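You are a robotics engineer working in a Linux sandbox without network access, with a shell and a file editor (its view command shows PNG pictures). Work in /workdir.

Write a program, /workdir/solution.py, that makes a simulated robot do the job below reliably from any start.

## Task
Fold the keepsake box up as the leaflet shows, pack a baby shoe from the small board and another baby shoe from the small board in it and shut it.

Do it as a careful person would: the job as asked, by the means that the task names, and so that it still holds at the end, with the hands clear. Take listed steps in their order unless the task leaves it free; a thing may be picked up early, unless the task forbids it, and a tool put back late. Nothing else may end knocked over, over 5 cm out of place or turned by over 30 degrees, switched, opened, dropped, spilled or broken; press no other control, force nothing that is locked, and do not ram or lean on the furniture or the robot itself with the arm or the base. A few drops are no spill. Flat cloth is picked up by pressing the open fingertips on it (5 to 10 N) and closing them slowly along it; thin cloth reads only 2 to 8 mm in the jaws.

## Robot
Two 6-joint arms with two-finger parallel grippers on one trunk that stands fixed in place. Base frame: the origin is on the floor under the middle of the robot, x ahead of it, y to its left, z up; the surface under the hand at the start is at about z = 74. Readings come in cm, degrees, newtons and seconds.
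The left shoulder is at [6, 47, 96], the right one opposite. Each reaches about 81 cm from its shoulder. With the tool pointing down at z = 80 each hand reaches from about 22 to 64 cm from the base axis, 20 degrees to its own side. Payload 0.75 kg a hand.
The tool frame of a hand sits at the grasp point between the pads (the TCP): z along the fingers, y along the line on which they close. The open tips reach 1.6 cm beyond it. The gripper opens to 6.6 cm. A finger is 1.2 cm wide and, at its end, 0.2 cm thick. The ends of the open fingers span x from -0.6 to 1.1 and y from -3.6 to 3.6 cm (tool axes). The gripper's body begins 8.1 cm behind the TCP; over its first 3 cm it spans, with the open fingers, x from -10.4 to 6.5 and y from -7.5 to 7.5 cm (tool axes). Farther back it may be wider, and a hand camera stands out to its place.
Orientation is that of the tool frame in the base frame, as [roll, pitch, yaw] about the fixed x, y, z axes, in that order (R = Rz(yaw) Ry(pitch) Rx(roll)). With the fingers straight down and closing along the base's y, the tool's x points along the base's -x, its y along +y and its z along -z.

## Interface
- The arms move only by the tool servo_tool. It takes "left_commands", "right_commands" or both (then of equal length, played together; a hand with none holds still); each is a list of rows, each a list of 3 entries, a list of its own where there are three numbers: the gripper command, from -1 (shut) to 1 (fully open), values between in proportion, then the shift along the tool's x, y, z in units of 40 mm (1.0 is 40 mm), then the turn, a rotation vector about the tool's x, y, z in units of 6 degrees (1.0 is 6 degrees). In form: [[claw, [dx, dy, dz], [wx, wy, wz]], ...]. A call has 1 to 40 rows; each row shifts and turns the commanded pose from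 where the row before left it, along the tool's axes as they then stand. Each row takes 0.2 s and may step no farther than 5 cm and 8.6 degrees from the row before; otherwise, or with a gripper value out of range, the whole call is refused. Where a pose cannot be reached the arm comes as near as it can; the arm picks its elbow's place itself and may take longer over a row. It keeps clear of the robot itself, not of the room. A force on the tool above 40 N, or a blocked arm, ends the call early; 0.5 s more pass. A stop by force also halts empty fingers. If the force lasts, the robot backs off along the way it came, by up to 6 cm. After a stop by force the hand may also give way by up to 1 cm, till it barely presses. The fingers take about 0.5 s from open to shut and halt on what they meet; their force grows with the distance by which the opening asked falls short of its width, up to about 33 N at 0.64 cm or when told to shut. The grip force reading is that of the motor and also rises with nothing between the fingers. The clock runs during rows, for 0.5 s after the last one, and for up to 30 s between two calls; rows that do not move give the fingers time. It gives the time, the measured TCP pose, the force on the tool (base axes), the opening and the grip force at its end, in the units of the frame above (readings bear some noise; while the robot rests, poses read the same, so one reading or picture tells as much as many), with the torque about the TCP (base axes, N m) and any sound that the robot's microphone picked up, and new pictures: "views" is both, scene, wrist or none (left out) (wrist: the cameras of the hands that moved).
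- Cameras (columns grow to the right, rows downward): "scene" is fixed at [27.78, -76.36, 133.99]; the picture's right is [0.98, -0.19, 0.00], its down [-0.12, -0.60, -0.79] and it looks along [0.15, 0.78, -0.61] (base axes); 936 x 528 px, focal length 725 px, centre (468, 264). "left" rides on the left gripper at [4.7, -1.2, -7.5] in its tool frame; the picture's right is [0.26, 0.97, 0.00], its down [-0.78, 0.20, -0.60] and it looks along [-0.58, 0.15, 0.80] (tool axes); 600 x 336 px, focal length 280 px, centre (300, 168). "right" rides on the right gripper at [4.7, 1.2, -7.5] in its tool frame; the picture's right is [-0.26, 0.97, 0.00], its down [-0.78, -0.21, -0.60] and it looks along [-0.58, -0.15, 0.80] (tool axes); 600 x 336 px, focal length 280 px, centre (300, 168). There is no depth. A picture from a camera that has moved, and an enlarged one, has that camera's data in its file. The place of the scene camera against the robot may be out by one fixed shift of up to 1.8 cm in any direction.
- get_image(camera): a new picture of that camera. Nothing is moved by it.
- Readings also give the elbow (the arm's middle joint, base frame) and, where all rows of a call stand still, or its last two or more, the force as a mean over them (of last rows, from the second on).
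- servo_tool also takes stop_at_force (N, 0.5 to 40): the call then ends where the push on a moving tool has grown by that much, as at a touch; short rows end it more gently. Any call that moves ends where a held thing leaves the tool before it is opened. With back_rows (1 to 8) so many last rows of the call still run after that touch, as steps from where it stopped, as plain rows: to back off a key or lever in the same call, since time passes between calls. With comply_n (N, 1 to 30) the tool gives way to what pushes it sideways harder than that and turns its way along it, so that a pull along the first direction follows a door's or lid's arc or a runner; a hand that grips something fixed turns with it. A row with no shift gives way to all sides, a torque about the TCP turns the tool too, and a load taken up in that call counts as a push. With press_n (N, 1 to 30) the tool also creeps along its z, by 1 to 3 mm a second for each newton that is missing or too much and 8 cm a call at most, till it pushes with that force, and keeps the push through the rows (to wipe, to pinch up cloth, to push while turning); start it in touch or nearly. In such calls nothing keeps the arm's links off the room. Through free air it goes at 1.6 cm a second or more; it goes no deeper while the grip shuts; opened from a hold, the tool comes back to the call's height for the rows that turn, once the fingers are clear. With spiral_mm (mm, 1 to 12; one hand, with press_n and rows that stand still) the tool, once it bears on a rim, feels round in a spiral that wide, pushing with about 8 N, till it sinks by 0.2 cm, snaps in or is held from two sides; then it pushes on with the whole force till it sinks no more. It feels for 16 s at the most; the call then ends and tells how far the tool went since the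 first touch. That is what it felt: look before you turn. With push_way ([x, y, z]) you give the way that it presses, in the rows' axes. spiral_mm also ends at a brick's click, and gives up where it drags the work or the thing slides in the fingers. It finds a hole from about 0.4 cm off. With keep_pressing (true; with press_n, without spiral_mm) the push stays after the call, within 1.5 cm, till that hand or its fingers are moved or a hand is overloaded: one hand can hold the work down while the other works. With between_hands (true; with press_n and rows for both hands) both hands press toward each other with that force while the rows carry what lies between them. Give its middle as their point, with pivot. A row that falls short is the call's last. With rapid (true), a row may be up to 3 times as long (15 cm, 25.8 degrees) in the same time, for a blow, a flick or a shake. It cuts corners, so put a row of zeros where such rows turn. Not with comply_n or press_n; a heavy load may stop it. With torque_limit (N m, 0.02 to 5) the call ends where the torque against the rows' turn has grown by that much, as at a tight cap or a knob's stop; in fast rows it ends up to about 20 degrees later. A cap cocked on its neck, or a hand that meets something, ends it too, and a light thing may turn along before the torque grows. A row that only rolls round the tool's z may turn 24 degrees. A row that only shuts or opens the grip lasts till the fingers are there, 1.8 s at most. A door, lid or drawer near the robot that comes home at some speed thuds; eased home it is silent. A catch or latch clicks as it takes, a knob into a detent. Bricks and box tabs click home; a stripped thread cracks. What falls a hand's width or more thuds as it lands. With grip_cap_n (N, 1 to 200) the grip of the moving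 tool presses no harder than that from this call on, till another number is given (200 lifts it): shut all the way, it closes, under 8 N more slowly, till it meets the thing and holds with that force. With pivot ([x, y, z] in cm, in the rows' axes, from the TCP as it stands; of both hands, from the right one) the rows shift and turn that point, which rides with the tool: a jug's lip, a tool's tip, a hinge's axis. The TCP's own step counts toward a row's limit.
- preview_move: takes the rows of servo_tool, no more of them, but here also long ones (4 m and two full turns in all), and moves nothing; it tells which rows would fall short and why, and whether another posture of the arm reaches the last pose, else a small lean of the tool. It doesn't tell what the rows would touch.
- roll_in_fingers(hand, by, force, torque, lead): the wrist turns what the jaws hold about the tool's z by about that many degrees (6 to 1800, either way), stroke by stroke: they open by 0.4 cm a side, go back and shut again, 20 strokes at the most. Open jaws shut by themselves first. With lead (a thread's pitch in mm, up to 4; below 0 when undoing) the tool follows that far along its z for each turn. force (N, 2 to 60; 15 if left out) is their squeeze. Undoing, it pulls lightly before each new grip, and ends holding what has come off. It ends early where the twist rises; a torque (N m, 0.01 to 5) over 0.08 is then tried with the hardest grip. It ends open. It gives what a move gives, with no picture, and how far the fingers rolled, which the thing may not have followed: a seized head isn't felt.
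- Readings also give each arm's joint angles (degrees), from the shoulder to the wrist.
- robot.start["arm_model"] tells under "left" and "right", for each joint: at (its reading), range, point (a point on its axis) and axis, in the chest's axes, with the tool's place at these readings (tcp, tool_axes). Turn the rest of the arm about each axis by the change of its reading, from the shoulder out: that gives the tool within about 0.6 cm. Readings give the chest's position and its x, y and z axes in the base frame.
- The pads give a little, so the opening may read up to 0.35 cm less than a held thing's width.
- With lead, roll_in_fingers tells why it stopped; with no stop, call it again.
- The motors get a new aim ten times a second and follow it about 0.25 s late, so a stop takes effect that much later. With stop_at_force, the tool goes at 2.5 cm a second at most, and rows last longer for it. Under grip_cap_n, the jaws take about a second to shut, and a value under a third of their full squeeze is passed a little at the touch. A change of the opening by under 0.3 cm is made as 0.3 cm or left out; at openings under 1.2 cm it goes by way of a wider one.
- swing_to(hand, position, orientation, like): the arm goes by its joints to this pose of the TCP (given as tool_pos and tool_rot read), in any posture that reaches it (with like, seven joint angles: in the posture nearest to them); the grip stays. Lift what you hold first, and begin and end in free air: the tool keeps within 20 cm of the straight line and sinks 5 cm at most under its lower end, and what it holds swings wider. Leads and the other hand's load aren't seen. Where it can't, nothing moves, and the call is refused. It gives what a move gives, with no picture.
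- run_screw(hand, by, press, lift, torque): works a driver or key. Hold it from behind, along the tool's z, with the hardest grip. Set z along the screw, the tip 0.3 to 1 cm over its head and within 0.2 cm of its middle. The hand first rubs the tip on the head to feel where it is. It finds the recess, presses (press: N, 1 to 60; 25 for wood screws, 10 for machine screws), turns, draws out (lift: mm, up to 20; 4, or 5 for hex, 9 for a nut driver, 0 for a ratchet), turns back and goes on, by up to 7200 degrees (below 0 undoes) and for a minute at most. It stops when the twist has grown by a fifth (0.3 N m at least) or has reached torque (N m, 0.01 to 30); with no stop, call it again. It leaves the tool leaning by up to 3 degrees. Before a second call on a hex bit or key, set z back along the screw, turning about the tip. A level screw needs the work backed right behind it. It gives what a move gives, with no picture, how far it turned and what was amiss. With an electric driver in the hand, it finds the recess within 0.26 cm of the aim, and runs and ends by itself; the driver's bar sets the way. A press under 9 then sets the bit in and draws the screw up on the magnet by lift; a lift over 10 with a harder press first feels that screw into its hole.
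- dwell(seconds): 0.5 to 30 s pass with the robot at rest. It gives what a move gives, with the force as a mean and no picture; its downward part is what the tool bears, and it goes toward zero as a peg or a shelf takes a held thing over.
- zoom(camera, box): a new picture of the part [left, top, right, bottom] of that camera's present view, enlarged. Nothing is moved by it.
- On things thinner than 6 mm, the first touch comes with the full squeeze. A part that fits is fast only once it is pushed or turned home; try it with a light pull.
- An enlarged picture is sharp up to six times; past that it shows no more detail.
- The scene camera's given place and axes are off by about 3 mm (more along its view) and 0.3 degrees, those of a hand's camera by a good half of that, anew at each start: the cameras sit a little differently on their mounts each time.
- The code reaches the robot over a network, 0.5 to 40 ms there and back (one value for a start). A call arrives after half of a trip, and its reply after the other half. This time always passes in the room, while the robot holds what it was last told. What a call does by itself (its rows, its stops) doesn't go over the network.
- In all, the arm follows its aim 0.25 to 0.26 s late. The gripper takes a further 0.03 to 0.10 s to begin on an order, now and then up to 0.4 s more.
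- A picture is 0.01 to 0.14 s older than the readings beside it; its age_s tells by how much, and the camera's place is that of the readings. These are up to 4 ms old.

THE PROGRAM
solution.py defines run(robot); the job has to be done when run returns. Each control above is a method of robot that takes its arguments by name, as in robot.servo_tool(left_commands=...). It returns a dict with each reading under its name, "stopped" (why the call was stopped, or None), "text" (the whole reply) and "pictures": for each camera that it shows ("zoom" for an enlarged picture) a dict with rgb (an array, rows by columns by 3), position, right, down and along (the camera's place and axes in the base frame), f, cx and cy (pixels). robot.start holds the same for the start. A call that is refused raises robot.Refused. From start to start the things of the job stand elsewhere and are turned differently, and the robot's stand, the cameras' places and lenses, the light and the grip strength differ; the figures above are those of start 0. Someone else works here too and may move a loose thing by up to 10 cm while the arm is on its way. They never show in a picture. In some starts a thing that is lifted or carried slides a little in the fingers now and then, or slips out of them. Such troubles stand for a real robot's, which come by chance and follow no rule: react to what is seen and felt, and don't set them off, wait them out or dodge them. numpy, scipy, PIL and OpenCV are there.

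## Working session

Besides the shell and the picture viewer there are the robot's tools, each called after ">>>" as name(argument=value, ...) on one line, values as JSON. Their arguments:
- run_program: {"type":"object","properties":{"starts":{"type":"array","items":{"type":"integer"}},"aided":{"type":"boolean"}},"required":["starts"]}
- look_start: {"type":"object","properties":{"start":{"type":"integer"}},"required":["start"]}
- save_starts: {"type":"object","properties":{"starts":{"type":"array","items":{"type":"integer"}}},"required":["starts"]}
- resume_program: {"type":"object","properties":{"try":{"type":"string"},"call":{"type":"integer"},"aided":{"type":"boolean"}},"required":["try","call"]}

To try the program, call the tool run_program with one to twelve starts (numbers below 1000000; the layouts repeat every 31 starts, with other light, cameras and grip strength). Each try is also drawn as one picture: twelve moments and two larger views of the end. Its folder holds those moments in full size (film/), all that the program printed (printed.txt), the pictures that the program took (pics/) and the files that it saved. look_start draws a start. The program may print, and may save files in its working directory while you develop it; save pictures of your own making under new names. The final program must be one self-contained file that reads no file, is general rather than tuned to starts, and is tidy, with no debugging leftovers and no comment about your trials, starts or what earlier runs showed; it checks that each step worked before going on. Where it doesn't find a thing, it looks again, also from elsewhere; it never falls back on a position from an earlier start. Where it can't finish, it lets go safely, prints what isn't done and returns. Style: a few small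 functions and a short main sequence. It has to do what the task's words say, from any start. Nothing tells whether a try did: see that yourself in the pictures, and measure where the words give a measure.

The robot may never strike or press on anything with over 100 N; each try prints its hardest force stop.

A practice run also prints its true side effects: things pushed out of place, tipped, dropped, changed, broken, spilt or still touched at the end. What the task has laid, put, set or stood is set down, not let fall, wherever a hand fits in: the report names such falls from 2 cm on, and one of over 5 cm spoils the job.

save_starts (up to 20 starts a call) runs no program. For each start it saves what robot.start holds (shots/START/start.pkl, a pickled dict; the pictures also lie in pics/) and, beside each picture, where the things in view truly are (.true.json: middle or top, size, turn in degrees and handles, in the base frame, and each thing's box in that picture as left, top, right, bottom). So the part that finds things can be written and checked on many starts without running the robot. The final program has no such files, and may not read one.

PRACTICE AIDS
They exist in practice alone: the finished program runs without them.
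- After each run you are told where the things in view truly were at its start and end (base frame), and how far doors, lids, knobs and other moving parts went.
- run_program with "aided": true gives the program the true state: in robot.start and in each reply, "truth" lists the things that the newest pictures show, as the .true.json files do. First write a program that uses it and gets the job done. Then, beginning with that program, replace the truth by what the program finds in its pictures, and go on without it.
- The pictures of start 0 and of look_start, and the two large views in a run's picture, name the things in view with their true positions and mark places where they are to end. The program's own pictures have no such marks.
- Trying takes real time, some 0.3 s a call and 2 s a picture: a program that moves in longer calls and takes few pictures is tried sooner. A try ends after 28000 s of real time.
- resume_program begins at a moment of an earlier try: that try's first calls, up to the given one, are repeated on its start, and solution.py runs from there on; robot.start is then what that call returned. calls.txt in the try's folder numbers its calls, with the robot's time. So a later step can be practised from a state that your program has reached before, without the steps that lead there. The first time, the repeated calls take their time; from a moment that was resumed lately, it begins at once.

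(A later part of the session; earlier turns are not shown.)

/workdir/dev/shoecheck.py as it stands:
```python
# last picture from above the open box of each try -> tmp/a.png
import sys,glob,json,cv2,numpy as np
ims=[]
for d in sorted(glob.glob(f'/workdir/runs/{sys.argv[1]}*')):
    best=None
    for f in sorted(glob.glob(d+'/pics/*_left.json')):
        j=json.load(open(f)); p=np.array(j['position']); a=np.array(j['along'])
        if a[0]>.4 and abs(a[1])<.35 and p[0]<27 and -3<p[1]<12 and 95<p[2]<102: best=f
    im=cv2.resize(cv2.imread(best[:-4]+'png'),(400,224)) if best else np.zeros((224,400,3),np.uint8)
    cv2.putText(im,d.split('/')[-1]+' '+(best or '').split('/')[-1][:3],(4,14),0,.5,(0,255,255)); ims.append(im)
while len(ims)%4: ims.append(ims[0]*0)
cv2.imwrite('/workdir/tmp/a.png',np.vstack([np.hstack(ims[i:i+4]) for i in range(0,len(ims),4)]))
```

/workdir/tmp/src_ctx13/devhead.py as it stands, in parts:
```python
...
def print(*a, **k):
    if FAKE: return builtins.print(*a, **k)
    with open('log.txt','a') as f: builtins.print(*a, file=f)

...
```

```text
truly, at the end (base frame, cm): keepsake box wall top middle [35.2, 3.5, 79.7], turned to 81.3 degrees (shut 90.0, open 0.0); keepsake box front wall middle [35.2, 3.9, 76.9], turned to 89.6 degrees (shut 90.0, open 0.0); keepsake box inner wall middle [35.2, 3.1, 77.0], turned to 97.8 degrees (shut 90.0, open 0.0); keepsake box lid middle [35.5, -5.0, 79.4], turned to 94.1 degrees (shut 90.0, open 0.0); keepsake box right side middle [27.4, -4.6, 76.9], turned to 91.2 degrees (shut 90.0, open 0.0); keepsake box right lid wing middle [27.9, -5.1, 77.3], turned to 92.2 degrees (shut 90.0, open 0.0); keepsake box back wall middle [35.8, -12.6, 76.9], turned to 87.8 degrees (shut 90.0, open 0.0); small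 board middle [53.3, 27.5, 74.2], turned -80.0 degrees; keepsake box left side middle [43.6, -4.0, 76.9], turned to 89.9 degrees (shut 90.0, open 0.0)
truly, parts that move: keepsake box right side turns from 90 (shut) to 0 (open) degrees: -0 at the start, -0 to 158.5 on the way, 91.2 at the end; keepsake box right back ear turns from 90 (shut) to 0 (open) degrees: 0 at the start, -69.1 to 153.6 on the way, 89.5 at the end; keepsake box right front ear turns from 90 (shut) to 0 (open) degrees: -0 at the start, -69.2 to 153.7 on the way, 89.6 at the end; keepsake box back wall turns from 90 (shut) to 0 (open) degrees: -0 at the start, -0.6 to 90.5 on the way, 87.8 at the end; keepsake box front wall turns from 90 (shut) to 0 (open) degrees: -0 at the start, -3.2 to 90.5 on the way, 89.6 at the end; keepsake box wall top turns from 90 (shut) to 0 (open) degrees: -0 at the start, -0 to 98.4 on the way, 81.3 at the end; keepsake box right lid wing turns from 90 (shut) to 0 (open) degrees: 0 at the start, 0 to 162.4 on the way, 92.2 at the end; keepsake box inner wall turns from 90 (shut) to 0 (open) degrees: -0 at the start, -0 to 109.9 on the way, 97.8 at the end

start 134: the program ran to its end; ended at 1276 s after 724 calls; force stops 0; side effects: none; picture: runs/096_start134/film.png
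truly, at the start (base frame, cm): keepsake box middle [37.2, -3.9, 74.1], turned 159.0 degrees; baby shoe middle [37.2, 35.4, 76.2], turned -108.0 degrees; keepsake box inside top [37.1, -4.1, 74.3], turned 159.0 degrees; baby shoe middle [50.7, 31.5, 76.2], turned -103.0 degrees; keepsake box right side middle [27.0, 0.0, 74.1], turned to -0.0 degrees (shut 90.0, open 0.0); keepsake box right back ear middle [23.1, -10.1, 74.1], turned to 0.0 degrees (shut 90.0, open 0.0); small board middle [43.9, 33.5, 74.2], turned -106.0 degrees; keepsake box right front ear middle [30.8, 10.0, 74.1], turned to -0.0 degrees (shut 90.0, open 0.0); keepsake box back wall middle [33.3, -14.1, 74.1], turned to -0.0 degrees (shut 90.0, open 0.0); keepsake box front wall middle [41.1, 6.3, 74.1], turned to -0.0 degrees (shut 90.0, open 0.0); keepsake box wall top middle [42.2, 9.2, 74.1], turned to -0.0 degrees (shut 90.0, open 0.0); keepsake box left side middle [47.4, -7.8, 74.1], turned to -0.0 degrees (shut 90.0, open 0.0); keepsake box inner wall middle [43.2, 12.0, 74.1], turned to -0.0 degrees (shut 90.0, open 0.0); keepsake box right lid wing middle [20.3, -20.6, 74.1], turned to 0.0 degrees (shut 90.0, open 0.0); keepsake box left back ear middle [43.5, -17.8, 74.1], turned to 0.0 degrees (shut 90.0, open 0.0); keepsake box lid middle [29.6, -23.8, 74.1], turned to 0.0 degrees (shut 90.0, open 0.0)
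truly, at the end (base frame, cm): keepsake box wall top middle [35.8, 3.7, 79.7], turned to 81.3 degrees (shut 90.0, open 0.0); keepsake box front wall middle [35.8, 4.0, 76.9], turned to 89.6 degrees (shut 90.0, open 0.0); keepsake box inner wall middle [35.8, 3.3, 77.0], turned to 97.9 degrees (shut 90.0, open 0.0); keepsake box lid flap middle [35.8, 2.9, 76.8], turned to 85.7 degrees (shut 90.0, open 0.0); small board middle [43.9, 33.5, 74.2], turned -107.0 degrees; keepsake box lid middle [35.7, -4.8, 79.4], turned to 94.1 degrees (shut 90.0, open 0.0); keepsake box right side middle [27.6, -4.1, 76.9], turned to 89.6 degrees (shut 90.0, open 0.0); keepsake box right lid wing middle [28.1, -4.6, 77.3], turned to 91.4 degrees (shut 90.0, open 0.0); keepsake box back wall middle [35.7, -12.4, 76.9], turned to 87.8 degrees (shut 90.0, open 0.0); keepsake box left side middle [43.9, -4.2, 76.9], turned to 89.6 degrees (shut 90.0, open 0.0); keepsake box leaflet middle [67.2, 1.2, 87.3], turned -107.0 degrees
truly, parts that move: keepsake box right side turns from 90 (shut) to 0 (open) degrees: -0 at the start, -0 to 149.1 on the way, 89.6 at the end; keepsake box right back ear turns from 90 (shut) to 0 (open) degrees: 0 at the start, -35.9 to 154.3 on the way, 89.5 at the end; keepsake box right front ear turns from 90 (shut) to 0 (open) degrees: -0 at the start, -35.9 to 153.9 on the way, 89.6 at the end; keepsake box back wall turns from 90 (shut) to 0 (open) degrees: -0 at the start, -0.3 to 90.4 on the way, 87.8 at the end; keepsake box front wall turns from 90 (shut) to 0 (open) degrees: -0 at the start, -3.5 to 90.5 on the way, 89.6 at the end; keepsake box wall top turns from 90 (shut) to 0 (open) degrees: -0 at the start, -0.1 to 98.1 on the way, 81.3 at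 the end; keepsake box left side turns from 90 (shut) to 0 (open) degrees: -0 at the start, -0 to 152.5 on the way, 89.6 at the end; keepsake box inner wall turns from 90 (shut) to 0 (open) degrees: -0 at the start, -0 to 109.9 on the way, 97.9 at the end

start 145: the program ran to its end; ended at 1370 s after 791 calls; force stops 0; side effects: none; picture: runs/096_start145/film.png
truly, at the start (base frame, cm): keepsake box middle [46.2, -3.4, 74.1], turned -158.0 degrees; baby shoe middle [53.7, 28.5, 76.2], turned -75.0 degrees; keepsake box inside top [46.2, -3.5, 74.3], turned -158.0 degrees; baby shoe middle [40.0, 25.5, 76.2], turned -80.0 degrees; keepsake box right side middle [36.0, -7.4, 74.1], turned to -0.0 degrees (shut 90.0, open 0.0); keepsake box right front ear middle [32.1, 2.6, 74.1], turned to -0.0 degrees (shut 90.0, open 0.0); keepsake box front wall middle [42.2, 6.8, 74.1], turned to -0.0 degrees (shut 90.0, open 0.0); keepsake box right back ear middle [40.0, -17.4, 74.1], turned to 0.0 degrees (shut 90.0, open 0.0); small board middle [46.9, 27.0, 74.2], turned -78.0 degrees; keepsake box wall top middle [41.0, 9.7, 74.1], turned to -0.0 degrees (shut 90.0, open 0.0); keepsake box inner wall middle [39.9, 12.5, 74.1], turned to -0.0 degrees (shut 90.0, open 0.0); keepsake box back wall middle [50.2, -13.5, 74.1], turned to -0.0 degrees (shut 90.0, open 0.0); keepsake box left side middle [56.3, 0.6, 74.1], turned to -0.0 degrees (shut 90.0, open 0.0); keepsake box left front ear middle [52.4, 10.6, 74.1], turned to -0.0 degrees (shut 90.0, open 0.0); keepsake box right lid wing middle [45.0, -27.1, 74.1], turned to 0.0 degrees (shut 90.0, open 0.0); keepsake box left back ear middle [60.3, -9.4, 74.1], turned to 0.0 degrees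 (shut 90.0, open 0.0)
truly, at the end (base frame, cm): keepsake box wall top middle [35.9, 4.0, 79.7], turned to 81.1 degrees (shut 90.0, open 0.0); keepsake box front wall middle [35.9, 4.3, 76.9], turned to 89.6 degrees (shut 90.0, open 0.0); keepsake box inner wall middle [35.9, 3.6, 77.0], turned to 98.1 degrees (shut 90.0, open 0.0); small board middle [47.1, 26.2, 74.2], turned -78.0 degrees; keepsake box lid middle [35.8, -4.6, 79.4], turned to 93.9 degrees (shut 90.0, open 0.0); keepsake box right side middle [27.6, -3.8, 76.9], turned to 90.0 degrees (shut 90.0, open 0.0); keepsake box right lid wing middle [28.1, -4.2, 77.3], turned to 89.5 degrees (shut 90.0, open 0.0); keepsake box back wall middle [35.7, -12.2, 76.9], turned to 87.8 degrees (shut 90.0, open 0.0); keepsake box left side middle [44.0, -4.0, 76.9], turned to 89.8 degrees (shut 90.0, open 0.0); red network plug middle [46.3, -64.6, 75.8], turned 0.0 degrees; black power plug middle [41.5, -69.3, 75.8], turned 0.0 degrees
truly, parts that move: keepsake box right side turns from 90 (shut) to 0 (open) degrees: -0 at the start, -0 to 154.7 on the way, 90 at the end; keepsake box right front ear turns from 90 (shut) to 0 (open) degrees: -0 at the start, -59.7 to 153.7 on the way, 89.6 at the end; keepsake box front wall turns from 90 (shut) to 0 (open) degrees: -0 at the start, -2.2 to 90.5 on the way, 89.6 at the end; keepsake box right back ear turns from 90 (shut) to 0 (open) degrees: 0 at the start, -59.6 to 154 on the way, 89.5 at the end; keepsake box wall top turns from 90 (shut) to 0 (open) degrees: -0 at the start, -0 to 98.2 on the way, 81.1 at the end; keepsake box inner wall turns from 90 (shut) to 0 (open) degrees: -0 at the start, -0.1 to 108.9 on the way, 98.1 at the end; keepsake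 box back wall turns from 90 (shut) to 0 (open) degrees: -0 at the start, -1.6 to 90.5 on the way, 87.8 at the end; keepsake box left side turns from 90 (shut) to 0 (open) degrees: -0 at the start, -0 to 152.7 on the way, 89.8 at the end
```

```bash
cd /workdir && md5sum solution.py tmp/final_096.py && wc -c runs/096*/printed.txt && python3 dev/shoecheck.py 096 && ls -d runs/096*
```

```text
7dcc34c77002896da67abaf148abd3ec  solution.py
7dcc34c77002896da67abaf148abd3ec  tmp/final_096.py
0 runs/096_start124/printed.txt
0 runs/096_start125/printed.txt
0 runs/096_start126/printed.txt
0 runs/096_start127/printed.txt
0 runs/096_start128/printed.txt
0 runs/096_start129/printed.txt
0 runs/096_start130/printed.txt
0 runs/096_start131/printed.txt
0 runs/096_start132/printed.txt
0 runs/096_start133/printed.txt
0 runs/096_start134/printed.txt
0 runs/096_start145/printed.txt
0 total
runs/096_start124
runs/096_start125
runs/096_start126
runs/096_start127
runs/096_start128
runs/096_start129
runs/096_start130
runs/096_start131
runs/096_start132
runs/096_start133
runs/096_start134
runs/096_start145
```

View /workdir/tmp/a.png

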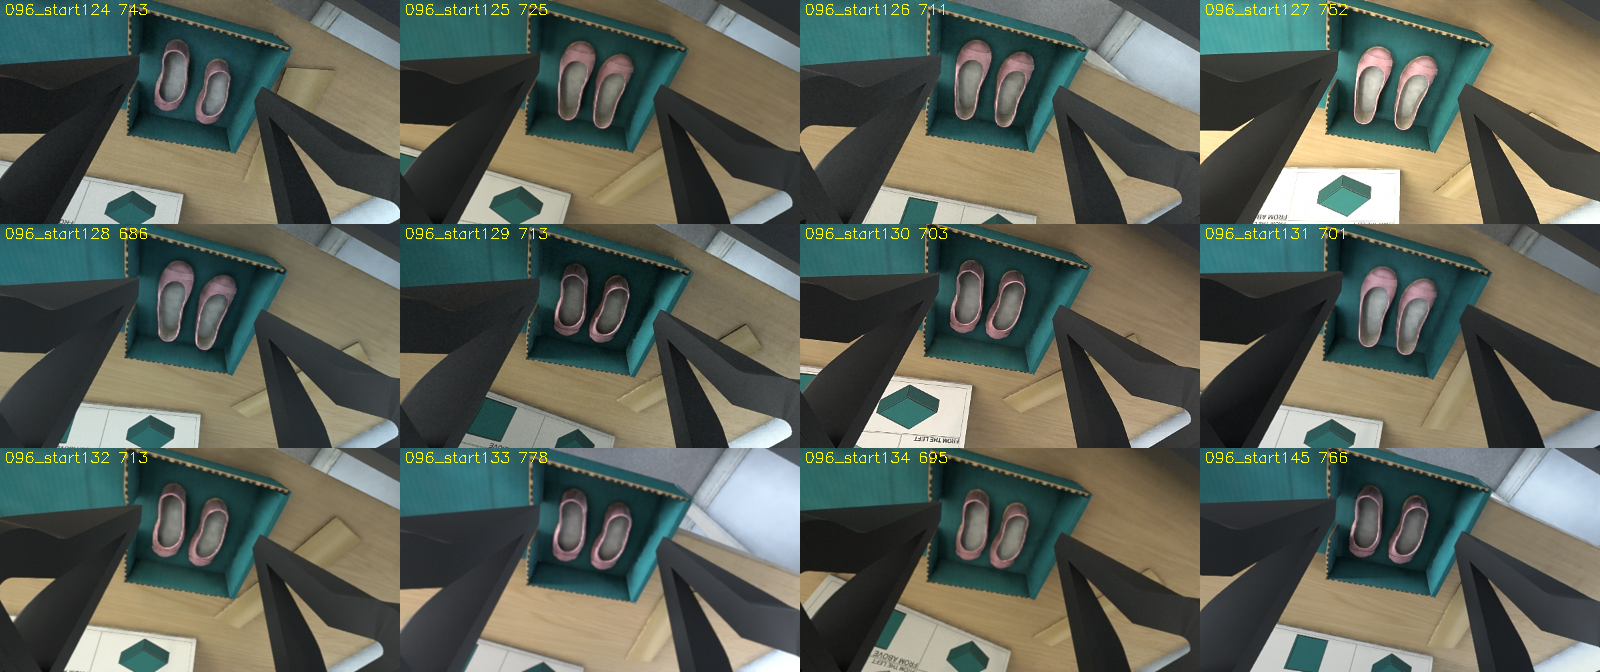

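```bash
cd /workdir && cat dev/shoecheck.py; ls runs/096_start124; head -30 runs/096_start124/calls.txt
```

```text
# last picture from above the open box of each try -> tmp/a.png
import sys,glob,json,cv2,numpy as np
ims=[]
for d in sorted(glob.glob(f'/workdir/runs/{sys.argv[1]}*')):
    best=None
    for f in sorted(glob.glob(d+'/pics/*_left.json')):
        j=json.load(open(f)); p=np.array(j['position']); a=np.array(j['along'])
        if a[0]>.4 and abs(a[1])<.35 and p[0]<27 and -3<p[1]<12 and 95<p[2]<102: best=f
    im=cv2.resize(cv2.imread(best[:-4]+'png'),(400,224)) if best else np.zeros((224,400,3),np.uint8)
    cv2.putText(im,d.split('/')[-1]+' '+(best or '').split('/')[-1][:3],(4,14),0,.5,(0,255,255)); ims.append(im)
while len(ims)%4: ims.append(ims[0]*0)
cv2.imwrite('/workdir/tmp/a.png',np.vstack([np.hstack(ims[i:i+4]) for i in range(0,len(ims),4)]))
calls.txt
film
film.png
pics
printed.txt
solution.py
1 3.8 s servo_tool
2 4.8 s dwell
3 4.9 s get_image
4 4.9 s get_image
5 6.7 s servo_tool
6 7.7 s dwell
7 7.7 s get_image
8 7.8 s get_image
9 11.5 s servo_tool
10 12.6 s dwell
11 12.6 s get_image
12 12.6 s get_image
13 15.0 s servo_tool
14 16.0 s dwell
15 16.1 s get_image
16 16.1 s get_image
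17 18.5 s servo_tool
18 19.5 s dwell
19 19.5 s get_image
20 19.6 s get_image
21 27.1 s servo_tool
22 28.1 s dwell
23 28.1 s get_image
24 28.2 s get_image
25 30.3 s servo_tool
26 31.3 s dwell
27 31.3 s get_image
28 31.4 s get_image
29 34.3 s servo_tool
30 36.8 s servo_tool
```

```bash
cd /workdir && python3 - <<'E'
import glob
for d in sorted(glob.glob('runs/096*')):
    out=[];n=0
    for l in open(d+'/calls.txt'):
        k=l.split()[-1]
        if k=='servo_tool': n+=1
        elif k in('get_image','zoom'):
            if n: out.append(n)
            n=0
    if n: out.append(n)
    print(d[-3:],' '.join(map(str,out)))
E
ls runs/096_start124/film
python3 - <<'E'
import glob,cv2,numpy as np
ims=[]
for d in sorted(glob.glob('/workdir/runs/096*')):
    fs=sorted(glob.glob(d+'/pics/*_scene.png'))
    ff=sorted(glob.glob(d+'/film/*'))
    im=cv2.imread(ff[-1])
    im=cv2.resize(im,(520,int(520*im.shape[0]/im.shape[1])))
    cv2.putText(im,d[-3:],(4,16),0,.6,(0,255,255),2); ims.append(im)
cv2.imwrite('/workdir/tmp/b.png',np.vstack([np.hstack(ims[i:i+3]) for i in range(0,12,3)]))
E
```

```text
124 1 1 1 1 1 1 1 8 1 6 1 1 47 1 4 1 1 12 1 4 1 1 47 1 4 1 1 7 1 1 7 1 4 1 1 7 1 4 1 1 7 1 4 1 1 47 1 1 23 1 4 1 4 1 1 47 1 5 1 1 47 1 4 1 1 40 1 1 1 1 6 6 1 1 1 6 6 1 1 1 4 1 4 1 1 6 12 14 5
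125 1 1 1 1 1 1 1 13 1 7 1 1 47 1 4 1 1 47 1 4 1 1 7 1 1 7 1 4 1 1 7 1 4 1 1 7 1 4 1 1 47 1 1 25 1 3 1 4 1 4 1 1 47 1 5 1 1 47 1 4 1 1 40 1 1 1 1 6 6 1 1 1 6 6 1 1 1 4 1 4 1 1 6 12 14 5
126 1 1 1 1 1 1 1 9 1 8 1 7 1 1 47 1 4 1 1 47 1 4 1 1 7 1 1 7 1 4 1 1 7 1 1 6 1 4 1 1 47 1 1 22 1 4 1 4 1 1 47 1 5 1 1 47 1 4 1 1 40 1 1 1 1 6 6 1 1 1 6 6 1 1 1 4 1 4 1 1 6 12 14 5
127 1 1 1 1 1 1 1 15 1 1 47 1 4 1 1 47 1 4 1 1 7 1 1 7 1 4 1 1 7 1 4 1 1 7 1 4 1 1 47 1 1 23 1 4 1 4 1 1 47 1 5 1 1 47 1 4 1 1 40 1 1 1 1 1 6 6 1 1 1 1 1 1 1 6 6 1 1 1 1 1 1 6 6 1 1 1 4 1 4 1 1 6 12 14 5
128 1 1 1 1 1 1 1 14 1 1 47 1 4 1 1 47 1 4 1 1 7 1 1 7 1 4 1 1 7 1 1 7 1 4 1 1 47 1 1 22 1 4 1 4 1 1 47 1 5 1 1 47 1 4 1 1 40 1 1 1 1 6 6 1 1 1 6 6 1 1 1 4 1 4 1 1 6 12 14 5
129 1 1 1 1 1 1 1 12 1 8 1 1 47 1 4 1 1 47 1 4 1 1 6 1 1 7 1 4 1 1 7 1 4 1 1 7 1 4 1 1 47 1 1 23 1 4 1 4 1 1 47 1 5 1 1 47 1 4 1 1 40 1 1 1 1 6 6 1 1 1 6 6 1 1 1 4 1 4 1 1 6 12 14 5
130 1 1 1 1 1 1 1 11 1 10 1 1 47 1 4 1 1 48 1 4 1 1 6 1 1 7 1 4 1 1 7 1 1 6 1 4 1 1 47 1 1 24 1 4 1 4 1 1 47 1 5 1 1 47 1 4 1 1 40 1 1 1 1 6 6 1 1 1 6 6 1 1 1 4 1 4 1 1 6 12 14 5
131 1 1 1 1 1 1 1 12 1 7 1 1 47 1 4 1 1 47 1 4 1 1 6 1 1 7 1 4 1 1 7 1 1 7 1 4 1 1 47 1 1 25 1 4 1 4 1 1 47 1 5 1 1 47 1 4 1 1 40 1 1 1 1 6 6 1 1 1 6 6 1 1 1 4 1 4 1 1 6 12 14 5
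132 1 1 1 1 1 1 1 10 1 10 1 1 47 1 4 1 1 47 1 4 1 1 7 1 1 7 1 4 1 1 7 1 1 6 1 4 1 1 47 1 1 25 1 3 1 4 1 4 1 1 47 1 5 1 1 47 1 4 1 1 40 1 1 1 1 6 6 1 1 1 6 6 1 1 1 4 1 4 1 1 6 12 14 5
133 1 1 1 1 1 1 1 11 1 11 1 1 47 1 4 1 1 47 1 4 1 1 7 1 1 7 1 4 1 1 7 1 1 6 1 4 1 1 47 1 1 25 1 3 1 4 1 4 1 1 47 1 5 1 1 47 1 4 1 1 40 1 1 4 1 4 1 1 7 1 4 1 4 1 1 1 6 6 1 1 1 6 6 1 1 1 4 1 4 1 1 6 12 14 5
134 1 1 1 1 1 1 1 11 1 1 47 1 4 1 1 48 1 4 1 1 6 1 1 7 1 4 1 1 7 1 1 6 1 4 1 1 47 1 1 25 1 3 1 4 1 4 1 1 47 1 5 1 1 47 1 4 1 1 40 1 1 1 1 6 6 1 1 1 6 6 1 1 1 4 1 4 1 1 6 12 14 5
145 1 1 1 1 1 1 1 9 1 11 1 10 1 1 47 1 4 1 1 47 1 4 1 1 7 1 1 7 1 4 1 1 7 1 1 6 1 4 1 1 47 1 1 23 1 3 1 4 1 4 1 1 47 1 5 1 1 47 1 4 1 1 40 1 1 1 1 6 4 1 1 1 7 1 1 1 7 1 1 1 6 6 1 1 1 4 1 4 1 1 6 12 14 5
00_0s.png
01_51s.png
02_91s.png
03_144s.png
04_212s.png
05_332s.png
06_472s.png
07_681s.png
08_799s.png
09_992s.png
10_1161s.png
11_1367s.png
```

View /workdir/tmp/b.png

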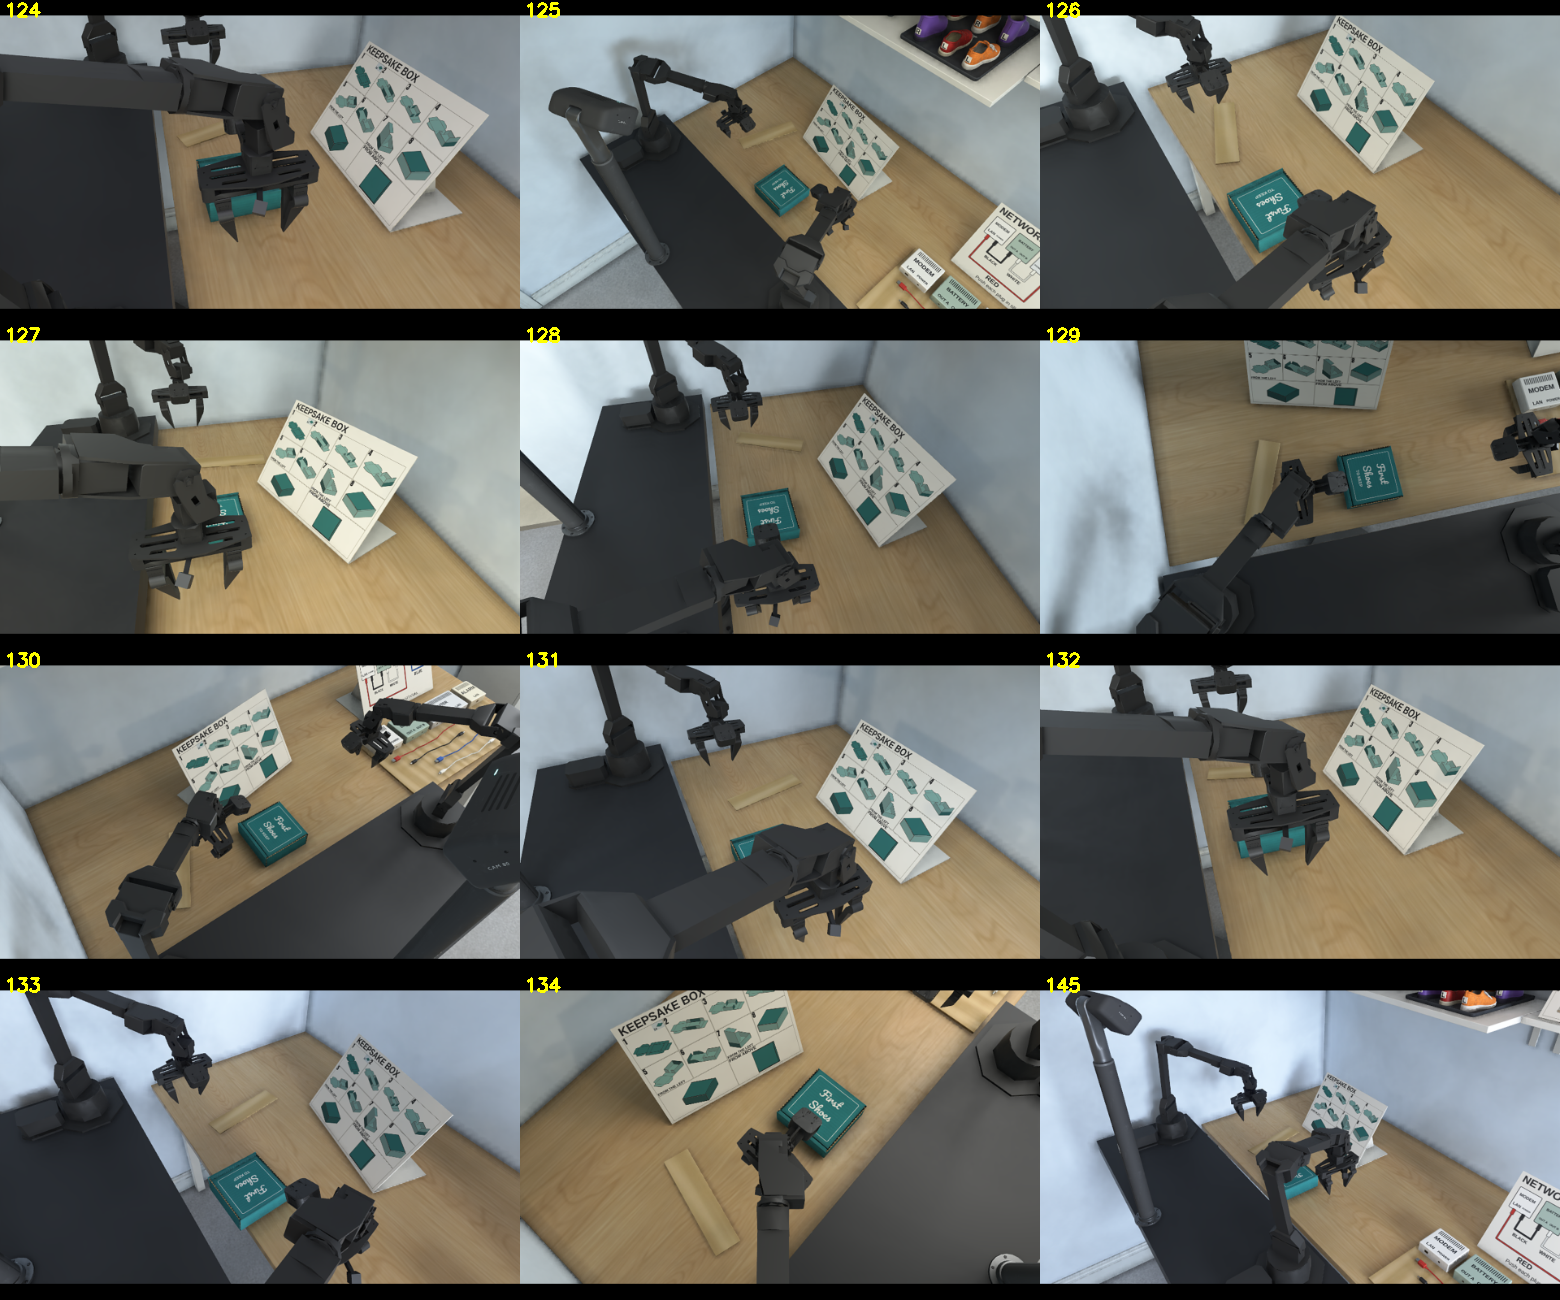

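```bash
cd /workdir && grep -n "^def \|^class \|    def " solution.py | sed -n 1,140p; for s in 127 145; do echo == $s; tail -n 130 runs/096_start$s/calls.txt | awk '{printf "%s:%s ", $1, substr($4,1,3)}'; echo; ls runs/096_start$s/pics/*.png | tail -n 45 | xargs -n1 basename | tr '\n' ' '; echo; done
```

```text
24:class Failure(Exception):
30:def unit(v):
34:def rot(v):
39:def rotvec(R):
43:def pose(p, R=np.eye(3)):
49:def about(point, v):
55:def apply(T, p):
59:def frame(z, x):
66:def leaning(toward, degrees, camera):
71:def tool(p, R, offset=0):
76:def blend(A, B, s):
81:def gap(A, B):
88:class Chain:
91:    def __init__(self, start, side):
100:    def jacobian(self, q):
109:    def forward(self, q):
112:    def inverse(self, G, q):
124:    def solve(self, G):
133:class Arm:
136:    def __init__(self, rig, side):
146:    def reset(self):
150:    def reading(self, name):
153:    def joints(self):
160:    def pose(self):
163:    def goal(self):
166:    def command(self):
170:    def row(self, q, load, width):
182:    def to(self, G, load=None, width=None, step=2.5, turn=5, rows=1):
196:    def shift(self, by, **how):
199:    def stay(self, **how):
202:    def swing(self, G, width=None):
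216:    def follow(self, G, axes=np.eye(3), **how):
221:    def settle(self):
230:    def go(self, **options):
234:class Rig:
237:    def __init__(self, robot):
243:    def go(self, **options):
264:    def heed(self, reply):
268:    def wait(self, seconds):
271:    def picture(self, camera):
281:def mirrored(half):
285:def blank_panels():
308:def rim(outline):
325:def placed(x, y, yaw):
329:def crease(name):
336:def hinge(name, angle):
341:class Box:
344:    def __init__(self, place):
349:    def frame(self, name='base', angle=None):
355:    def frames(self):
367:class View:
370:    def __init__(self, picture, arm=None):
380:    def sort(self, gains):
391:    def corrected(self, offsets, mount):
396:    def pixels(self, points, camera=None):
401:    def on_level(self, pixels, z):
406:    def facing(self, F):
410:    def silhouette(self, frames):
418:    def across(self, F, points, outward):
426:    def cut_edge(self, name, F):
435:    def edges(self, frames, reach):
456:    def misses(self, edges, frames, camera):
463:def sample(image, pixels):
467:def nudge(v):
471:def climb(score, start, steps, rounds):
485:def cover(box, views):
491:def search(box, views, starts):
493:    def score(place):
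499:def sweep(box, views, name):
503:    def score(angle):
510:def fit(box, views, names=(), slack=(.15, .25), sure=(3, 3, 6), reaches=(10, 6, 4, 3)):
519:    def arrange(x):
527:    def misses(x):
539:def descend(misses, x, noise, count):
549:def balance(arm, views):
558:def calibrate(box, views):
570:    def misses(x):
592:def hand_views(rig):
598:def spot_box(view):
610:def survey(rig):
622:def find_box(rig):
640:def park(arm, box, aside=0):
647:def look(rig, box, *names):
664:def confirm(rig, box):
675:def between(stages):
680:def hover(arm, G, width, height=8):
685:def approach(rig, box, arm, target, width, height=8):
693:def withdraw(arm, height=8):
700:def let_go(rig):
710:def part_hands(rig):
720:def stand_back(rig, box, *names):
734:def press(arm, G, force):
741:def touching(arm, p):
747:def hold(rig, box, arm, spot, lean=None, force=13):
749:    def target():
756:def at_front(box, p, lean, offset=0):
762:def hold_wall(rig, box, lean, force):
768:def drag(rig, box, place):
789:def carry(rig, box, place):
791:    def strain(choice):
810:def move_box(rig, box, place, slack=1):
820:def insist(rig, box, action, done, what, tries=8):
850:def springback(angle):
855:def curled(angle):
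862:class Fingertip:
865:    def __init__(self, box, name, lean, along):
872:    def shares(self, angle):
875:    def angle(self):
878:    def opening(self):
881:    def corner(self, T):
885:    def at(self, angle, tilt, roll, yaw, inset, aside=0):
895:def meet_edge(arm, tip, moves):
914:def leave_edge(arm, tip, peak, tilt, roll, aside):
923:def raise_panel(box, arm, name, lean, along, stages):
951:def fold_wall(rig, box, side):
958:    def action(count):
966:    def done():
973:def turn_ear(box, arm, side, end, peak):
995:def fold_ear(rig, box, side, end):
1002:    def action(count):
1011:    def done():
1018:def roll_over(arm, box):
1023:    def jaws(front, top, inner, spot, backed, clear=0):
1045:def pinch_home(rig, box):
1064:def fold_front(rig, box):
1068:    def steady(spot, lean):
1072:    def curl(count):
1077:    def is_curled():
1081:    def latch(count):
1086:    def is_latched():
1090:    def seat(count):
1093:    def has_clicked():
1106:def fold_lid_edge(rig, box, name):
1114:    def action(count):
1120:    def done():
1130:def fold_box(rig, box):
1154:def nearest_shoe(view, outline):
1169:def shoes_in(view, box, filled):
1183:def shoe_grip(arm, middle, axis):
1191:def overlook(rig, G, height):
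== 127
649:ser 650:ser 651:ser 652:ser 653:ser 654:ser 655:dwe 656:get 657:get 658:ser 659:dwe 660:get 661:ser 662:dwe 663:get 664:ser 665:dwe 666:get 667:ser 668:dwe 669:get 670:ser 671:dwe 672:get 673:ser 674:dwe 675:get 676:ser 677:ser 678:ser 679:ser 680:ser 681:ser 682:dwe 683:get 684:ser 685:ser 686:ser 687:ser 688:ser 689:ser 690:dwe 691:get 692:get 693:ser 694:dwe 695:get 696:ser 697:dwe 698:get 699:get 700:ser 701:dwe 702:get 703:get 704:ser 705:ser 706:ser 707:ser 708:dwe 709:get 710:get 711:ser 712:dwe 713:get 714:get 715:ser 716:ser 717:ser 718:ser 719:dwe 720:get 721:get 722:ser 723:dwe 724:get 725:get 726:ser 727:dwe 728:get 729:ser 730:ser 731:ser 732:ser 733:ser 734:ser 735:dwe 736:get 737:ser 738:ser 739:ser 740:ser 741:ser 742:ser 743:ser 744:ser 745:ser 746:ser 747:ser 748:ser 749:dwe 750:get 751:ser 752:ser 753:ser 754:ser 755:ser 756:ser 757:ser 758:ser 759:ser 760:ser 761:ser 762:ser 763:ser 764:ser 765:dwe 766:get 767:ser 768:ser 769:ser 770:ser 771:ser 772:dwe 773:get 774:get 775:dwe 776:dwe 777:get 778:get 
654_left.png 657_left.png 665_right.png 673_left.png 674_right.png 677_left.png 680_left.png 683_left.png 686_left.png 689_left.png 692_left.png 696_left.png 704_right.png 712_left.png 713_right.png 716_left.png 719_left.png 722_left.png 725_left.png 728_left.png 731_left.png 740_right.png 748_left.png 749_right.png 752_left.png 755_left.png 756_right.png 759_left.png 760_right.png 766_left.png 767_right.png 770_left.png 771_right.png 778_left.png 779_right.png 782_left.png 783_right.png 786_right.png 794_right.png 809_left.png 825_left.png 832_left.png 833_right.png 836_left.png 837_right.png 
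== 145
662:dwe 663:get 664:ser 665:dwe 666:get 667:ser 668:dwe 669:get 670:ser 671:ser 672:ser 673:ser 674:ser 675:ser 676:ser 677:dwe 678:get 679:get 680:ser 681:dwe 682:get 683:ser 684:dwe 685:get 686:ser 687:dwe 688:get 689:ser 690:ser 691:ser 692:ser 693:ser 694:ser 695:dwe 696:get 697:ser 698:ser 699:ser 700:ser 701:ser 702:ser 703:dwe 704:get 705:get 706:ser 707:dwe 708:get 709:ser 710:dwe 711:get 712:get 713:ser 714:dwe 715:get 716:get 717:ser 718:ser 719:ser 720:ser 721:dwe 722:get 723:get 724:ser 725:dwe 726:get 727:get 728:ser 729:ser 730:ser 731:ser 732:dwe 733:get 734:get 735:ser 736:dwe 737:get 738:get 739:ser 740:dwe 741:get 742:ser 743:ser 744:ser 745:ser 746:ser 747:ser 748:dwe 749:get 750:ser 751:ser 752:ser 753:ser 754:ser 755:ser 756:ser 757:ser 758:ser 759:ser 760:ser 761:ser 762:dwe 763:get 764:ser 765:ser 766:ser 767:ser 768:ser 769:ser 770:ser 771:ser 772:ser 773:ser 774:ser 775:ser 776:ser 777:ser 778:dwe 779:get 780:ser 781:ser 782:ser 783:ser 784:ser 785:dwe 786:get 787:get 788:dwe 789:dwe 790:get 791:get 
672_left.png 673_right.png 676_left.png 679_left.png 682_left.png 690_right.png 696_left.png 697_right.png 700_left.png 703_left.png 706_left.png 716_left.png 717_right.png 720_left.png 723_left.png 726_left.png 735_left.png 736_right.png 739_left.png 742_left.png 745_left.png 753_right.png 762_left.png 763_right.png 766_left.png 769_left.png 770_right.png 773_left.png 774_right.png 780_left.png 781_right.png 784_left.png 785_right.png 792_left.png 793_right.png 796_left.png 797_right.png 800_right.png 808_right.png 822_left.png 839_left.png 846_left.png 847_right.png 850_left.png 851_right.png 
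```

```bash
cd /workdir && sed -n 1060,1300p solution.py
python3 - <<'E'
import glob,cv2,numpy as np,os
for s,lo,hi in((127,654,752),(145,672,766)):
    ims=[]
    for f in sorted(glob.glob(f'/workdir/runs/096_start{s}/pics/*.png')):
        n=int(os.path.basename(f)[:3])
        if lo<=n<=hi:
            im=cv2.resize(cv2.imread(f),(400,224)); cv2.putText(im,os.path.basename(f)[:-4],(4,16),0,.6,(0,255,255),2); ims.append(im)
    while len(ims)%4: ims.append(ims[0]*0)
    cv2.imwrite(f'/workdir/tmp/s{s}.png',np.vstack([np.hstack(ims[i:i+4]) for i in range(0,len(ims),4)]))
E
```

```text
    box.angles.update(LOCKED if rig.clicks else dict(front=60, top=70, inner=30))
    withdraw(arm, 7).go()


def fold_front(rig, box):
    """Raise the front wall, roll it over the ears and lock it."""
    left, right = rig.arms

    def steady(spot, lean):
        hold(rig, box, right, spot, lean)
        confirm(rig, box)

    def curl(count):
        move_box(rig, box, [35, -8.5, 0])
        steady((2.4, -1.8), 20)
        raise_panel(box, left, 'inner', X, 1, CURL_UP)

    def is_curled():
        stand_back(rig, box, 'front', 'top')
        return box.angles['front'] > 30

    def latch(count):
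        steady((2.4, -.5), 26)
        roll_over(left, box)
        pinch_home(rig, box)

    def is_latched():
        stand_back(rig, box, *FRONT)
        return box.angles['front'] > 79

    def seat(count):
        hold_wall(rig, box, 30, 12 + 3 * count)

    def has_clicked():
        stand_back(rig, box)
        return rig.clicks

    rig.clicks = 0
    insist(rig, box, curl, is_curled, 'the front wall is not up')
    insist(rig, box, latch, is_latched, 'the front wall is not rolled over')
    box.angles.update(LOCKED)
    box.locked.update(LOCKED)
    if rig.clicks < 2:
        insist(rig, box, seat, has_clicked, 'the tabs of the front wall have not clicked')


def fold_lid_edge(rig, box, name):
    """Raise a wing or the flap of the lid."""
    left, right = rig.arms
    wing = SWING_UP + [(160, 6, 26, 0, 0, 1, 1.5, 7)]
    place, lean, stages, least = {'far wing': ([33, 7, 0], -Y, wing, 86),
                                  'near wing': ([32.5, 5.4, 21], -Y, wing, 86),
                                  'flap': ([32, 6.5, 8], X, FLAP_UP, 42)}[name]

    def action(count):
        move_box(rig, box, place)
        hold(rig, box, left, (0, -18), 33, force=16)
        confirm(rig, box)
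        raise_panel(box, right, name, lean, -.5, stages)

    def done():
        stand_back(rig, box, name)
        return box.angles[name] > least

    insist(rig, box, action, done, f'the {name} is not up')
    if name != 'flap':
        box.angles[name] = min(box.angles[name], 97)
        box.locked.add(name)


def fold_box(rig, box):
    """Fold the sides, the ears, the front and the edges of the lid, in the leaflet's order."""
    stand_back(rig, box)
    for side in ('far', 'near'):
        fold_wall(rig, box, side)
    for side, end in (('near', 'back'), ('near', 'front'), ('far', 'front'), ('far', 'back')):
        fold_ear(rig, box, side, end)
    fold_front(rig, box)
    for name in ('far wing', 'near wing', 'flap'):
        fold_lid_edge(rig, box, name)
    stand_back(rig, box, 'far back ear', 'near back ear')
    for side in ('far', 'near'):
        if box.angles[f'{side} back ear'] < 88.5:      # an ear that stands out would jam the back wall
            fold_ear(rig, box, side, 'back')


# ---------------------------------------------------------------- the shoes

SLOTS = {-3.6, 2.}      # where the shoes lie across the box
SHOE_MIDDLE = TABLE + 2.3
SHOE_LENGTH = 11.1
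LOOKOUTS = [(36, 26, -X), (47, 30, -X), (38, 34, Y), (34, 14, -X), (30, 40, -X), (44, 14, Y), (36, 26, -X)]


def nearest_shoe(view, outline):
    """Middle and long axis of the shoe at the camera's end of an outline, into which a second shoe may merge."""
    for _ in range(3):
        hull = cv2.moments(cv2.convexHull(outline[:, :2].astype(np.float32)))
        R = rot(np.degrees(np.arctan2(2 * hull['mu11'], hull['mu20'] - hull['mu02']) / 2) * UP)
        if R[:, 0] @ (outline.mean(0) - view.camera[:3, 3]) < 0:
            R = R @ rot(180 * UP)
        outline = outline[outline @ R[:, 0] < np.min(outline @ R[:, 0]) + SHOE_LENGTH]
    low, high = np.min(outline @ R, 0), np.max(outline @ R, 0)
    middle = R @ (low + high) / 2
    beyond = middle - ((high - low)[0] / 2 + .5) * R[:, 0]
    whole = sample(np.ones(view.pink.shape), view.pixels(beyond[None]))[0]
    return middle if whole else (middle + beyond) / 2, R[:, 0]


def shoes_in(view, box, filled):
    """Middle and long axis of each shoe in a picture, apart from those in the filled slots."""
    x, y = np.meshgrid(np.arange(15, 70, .2), np.arange(-20, 55, .2), indexing='ij')
    points = np.stack([x, y, np.full(x.shape, SHOE_MIDDLE)], -1)
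    u, v, _ = np.moveaxis(apply(np.linalg.inv(box.frame()), points), -1, 0)
    pink = (sample(view.pink, view.pixels(points)) > .5) & ((points - view.camera[:3, 3]) @ view.camera[:3, 2] > 2)
    for slot in filled:
        pink &= (np.abs(u) > 7.5) | (np.abs(v - slot) > 3.1)
    pink = cv2.morphologyEx(pink.astype(np.uint8), cv2.MORPH_CLOSE, np.ones((5, 5), np.uint8))
    outlines = cv2.findContours(pink, cv2.RETR_EXTERNAL, cv2.CHAIN_APPROX_NONE)[0]
    return [nearest_shoe(view, points[outline[:, 0, 1], outline[:, 0, 0]])
            for outline in outlines if cv2.contourArea(cv2.convexHull(outline)) * .2 ** 2 > 10]


def shoe_grip(arm, middle, axis):
    """The pose that grips a shoe across its middle, leaning along it as far as the reach demands."""
    home = (arm.chain.points[1] - middle) * [1, 1, 0]
    side = axis * np.sign(axis @ (unit(home) - X))
    lean = np.interp(np.linalg.norm(home), [50, 62], [0, 25]) * (side @ unit(home))
    return tool(middle - .5 * UP, leaning(side, lean, side)), side


def overlook(rig, G, height):
    """What the left hand sees from above and a little behind the pose G."""
    rig.left.swing(G @ pose([3 + height / 3, 0, -height]), OPEN).go()
    rig.wait(.5)
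    return View(rig.picture('left'), rig.left)


def find_shoe(rig, box, filled, shoes):
    """Look round for a shoe that is not packed, unless some are in sight, and follow it till the hand is over it."""
    arm = rig.left
    for x, y, side in LOOKOUTS:
        shoes = shoes or shoes_in(overlook(rig, tool([x, y, TABLE], frame(-UP, side)), 20), box, filled)
        for height in (14, 7, 7, 7, 7):
            if not shoes:
                break
            middle, axis = min(shoes, key=lambda shoe: np.linalg.norm(shoe[0] - apply(arm.pose(), TIP)))
            shoes = shoes_in(overlook(rig, shoe_grip(arm, middle, axis)[0], height), box, filled)
            for shoe in shoes:
                if height < 10 and np.linalg.norm(shoe[0] - middle) < 1.5:
                    return shoe
    raise Failure('no shoe was found')


def take_shoe(arm, G):
    """Feel with the open fingers for what a shoe stands on and grip it just above that; gives the pose of the grip."""
    arm.to(pose(3.5 * UP) @ G).go()
    arm.free = False
    arm.to(G, step=1).to(pose(-1.4 * UP) @ G, width=5.5, step=.4).stay(load=-5 * UP, rows=3).go()
    G = pose((arm.pose()[2, 3] + .5 - G[2, 3]) * UP) @ G
    arm.to(G, load=0, rows=3).go()
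    arm.to(G, width=0, rows=7).go()
    return G


def put_shoe(rig, box, middle, axis, slot):
    """Take a shoe across its middle and set it down in a slot of the box."""
    arm = rig.left
    G, side = shoe_grip(arm, middle, axis)
    G = take_shoe(arm, G)
    in_hand = np.linalg.inv(pose(middle, np.column_stack([-side, np.cross(side, UP), UP]))) @ G

    def held():
        return arm.reading('grip_width') > 1.2 and arm.reading('grasp_force') > 5

    def carried(G, **how):
        if not (held() and arm.to(G, **how).go() and held()):
            raise Failure('the shoe is not in the jaws')

    def target(height):
        return box.frame() @ pose([0, slot, SHOE_MIDDLE - TABLE + height]) @ in_hand

    try:
        carried(pose(7.5 * UP) @ G, step=1.5)
        carried(target(7.4))
        look(rig, box)
        carried(target(7.1))
        carried(target(1.1), step=1.2)
        carried(target(-.2), step=.4)
    except Failure:
        arm.reset()
        if held():
            arm.shift((G[2, 3] + 8 - arm.goal()[2, 3]) * UP).to(pose(8 * UP) @ G).to(G, step=1).go()
        raise
    finally:
        if held():
            arm.stay(width=max(arm.reading('grip_width'), 3) + 1.3, rows=2).stay(rows=3).go()
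        withdraw(arm, 7).go()


def lies_in(view, box, slot, others):
    """Whether a picture shows a shoe lying straight in a slot."""
    B = box.frame()
    return any(np.all(np.abs(apply(np.linalg.inv(B), middle)[:2] - [0, slot]) < [2, 1.6]) and abs(axis @ B[:3, 0]) > .9
               for middle, axis in shoes_in(view, box, others))


def pack_shoes(rig, box):
    """Put shoes into the free slots of the box until a picture shows one in each."""
    filled, stray = set(), []

    def action(_):
        move_box(rig, box, [33, 5, 6], 3)
        put_shoe(rig, box, *find_shoe(rig, box, filled, stray), min(SLOTS - filled))

    def done():
        stand_back(rig, box)
        view = overlook(rig, box.frame() @ tool([0, -1.5, 2], frame(-UP, -X)), 14)
        filled.add(min(SLOTS - filled))
        filled.difference_update([slot for slot in filled if not lies_in(view, box, slot, filled - {slot})])
        stray[:] = shoes_in(view, box, filled)
        return filled == SLOTS

    insist(rig, box, action, done, 'a shoe is not in the box', 12)


# ---------------------------------------------------------------- the lid

def swung(box, angle):
    """Share a whole turn of the lid between its two creases."""
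    back = min(max(.55 * angle, angle - 14), 90)
    box.angles.update(back=back, lid=angle - back)


def lift_lid(rig, box):
    """Lift the lid by its flap, so that it stays clear of the table."""
    arm, grip = rig.right, tool([0, -31, CARD / 2], frame(Y, -X))
    G = box.frame('flap') @ grip
    arm.swing(G @ pose(-6 * UP), 4).to(G, step=1.5).go()
    arm.free = False
    arm.to(G, width=0, rows=6).go()
```

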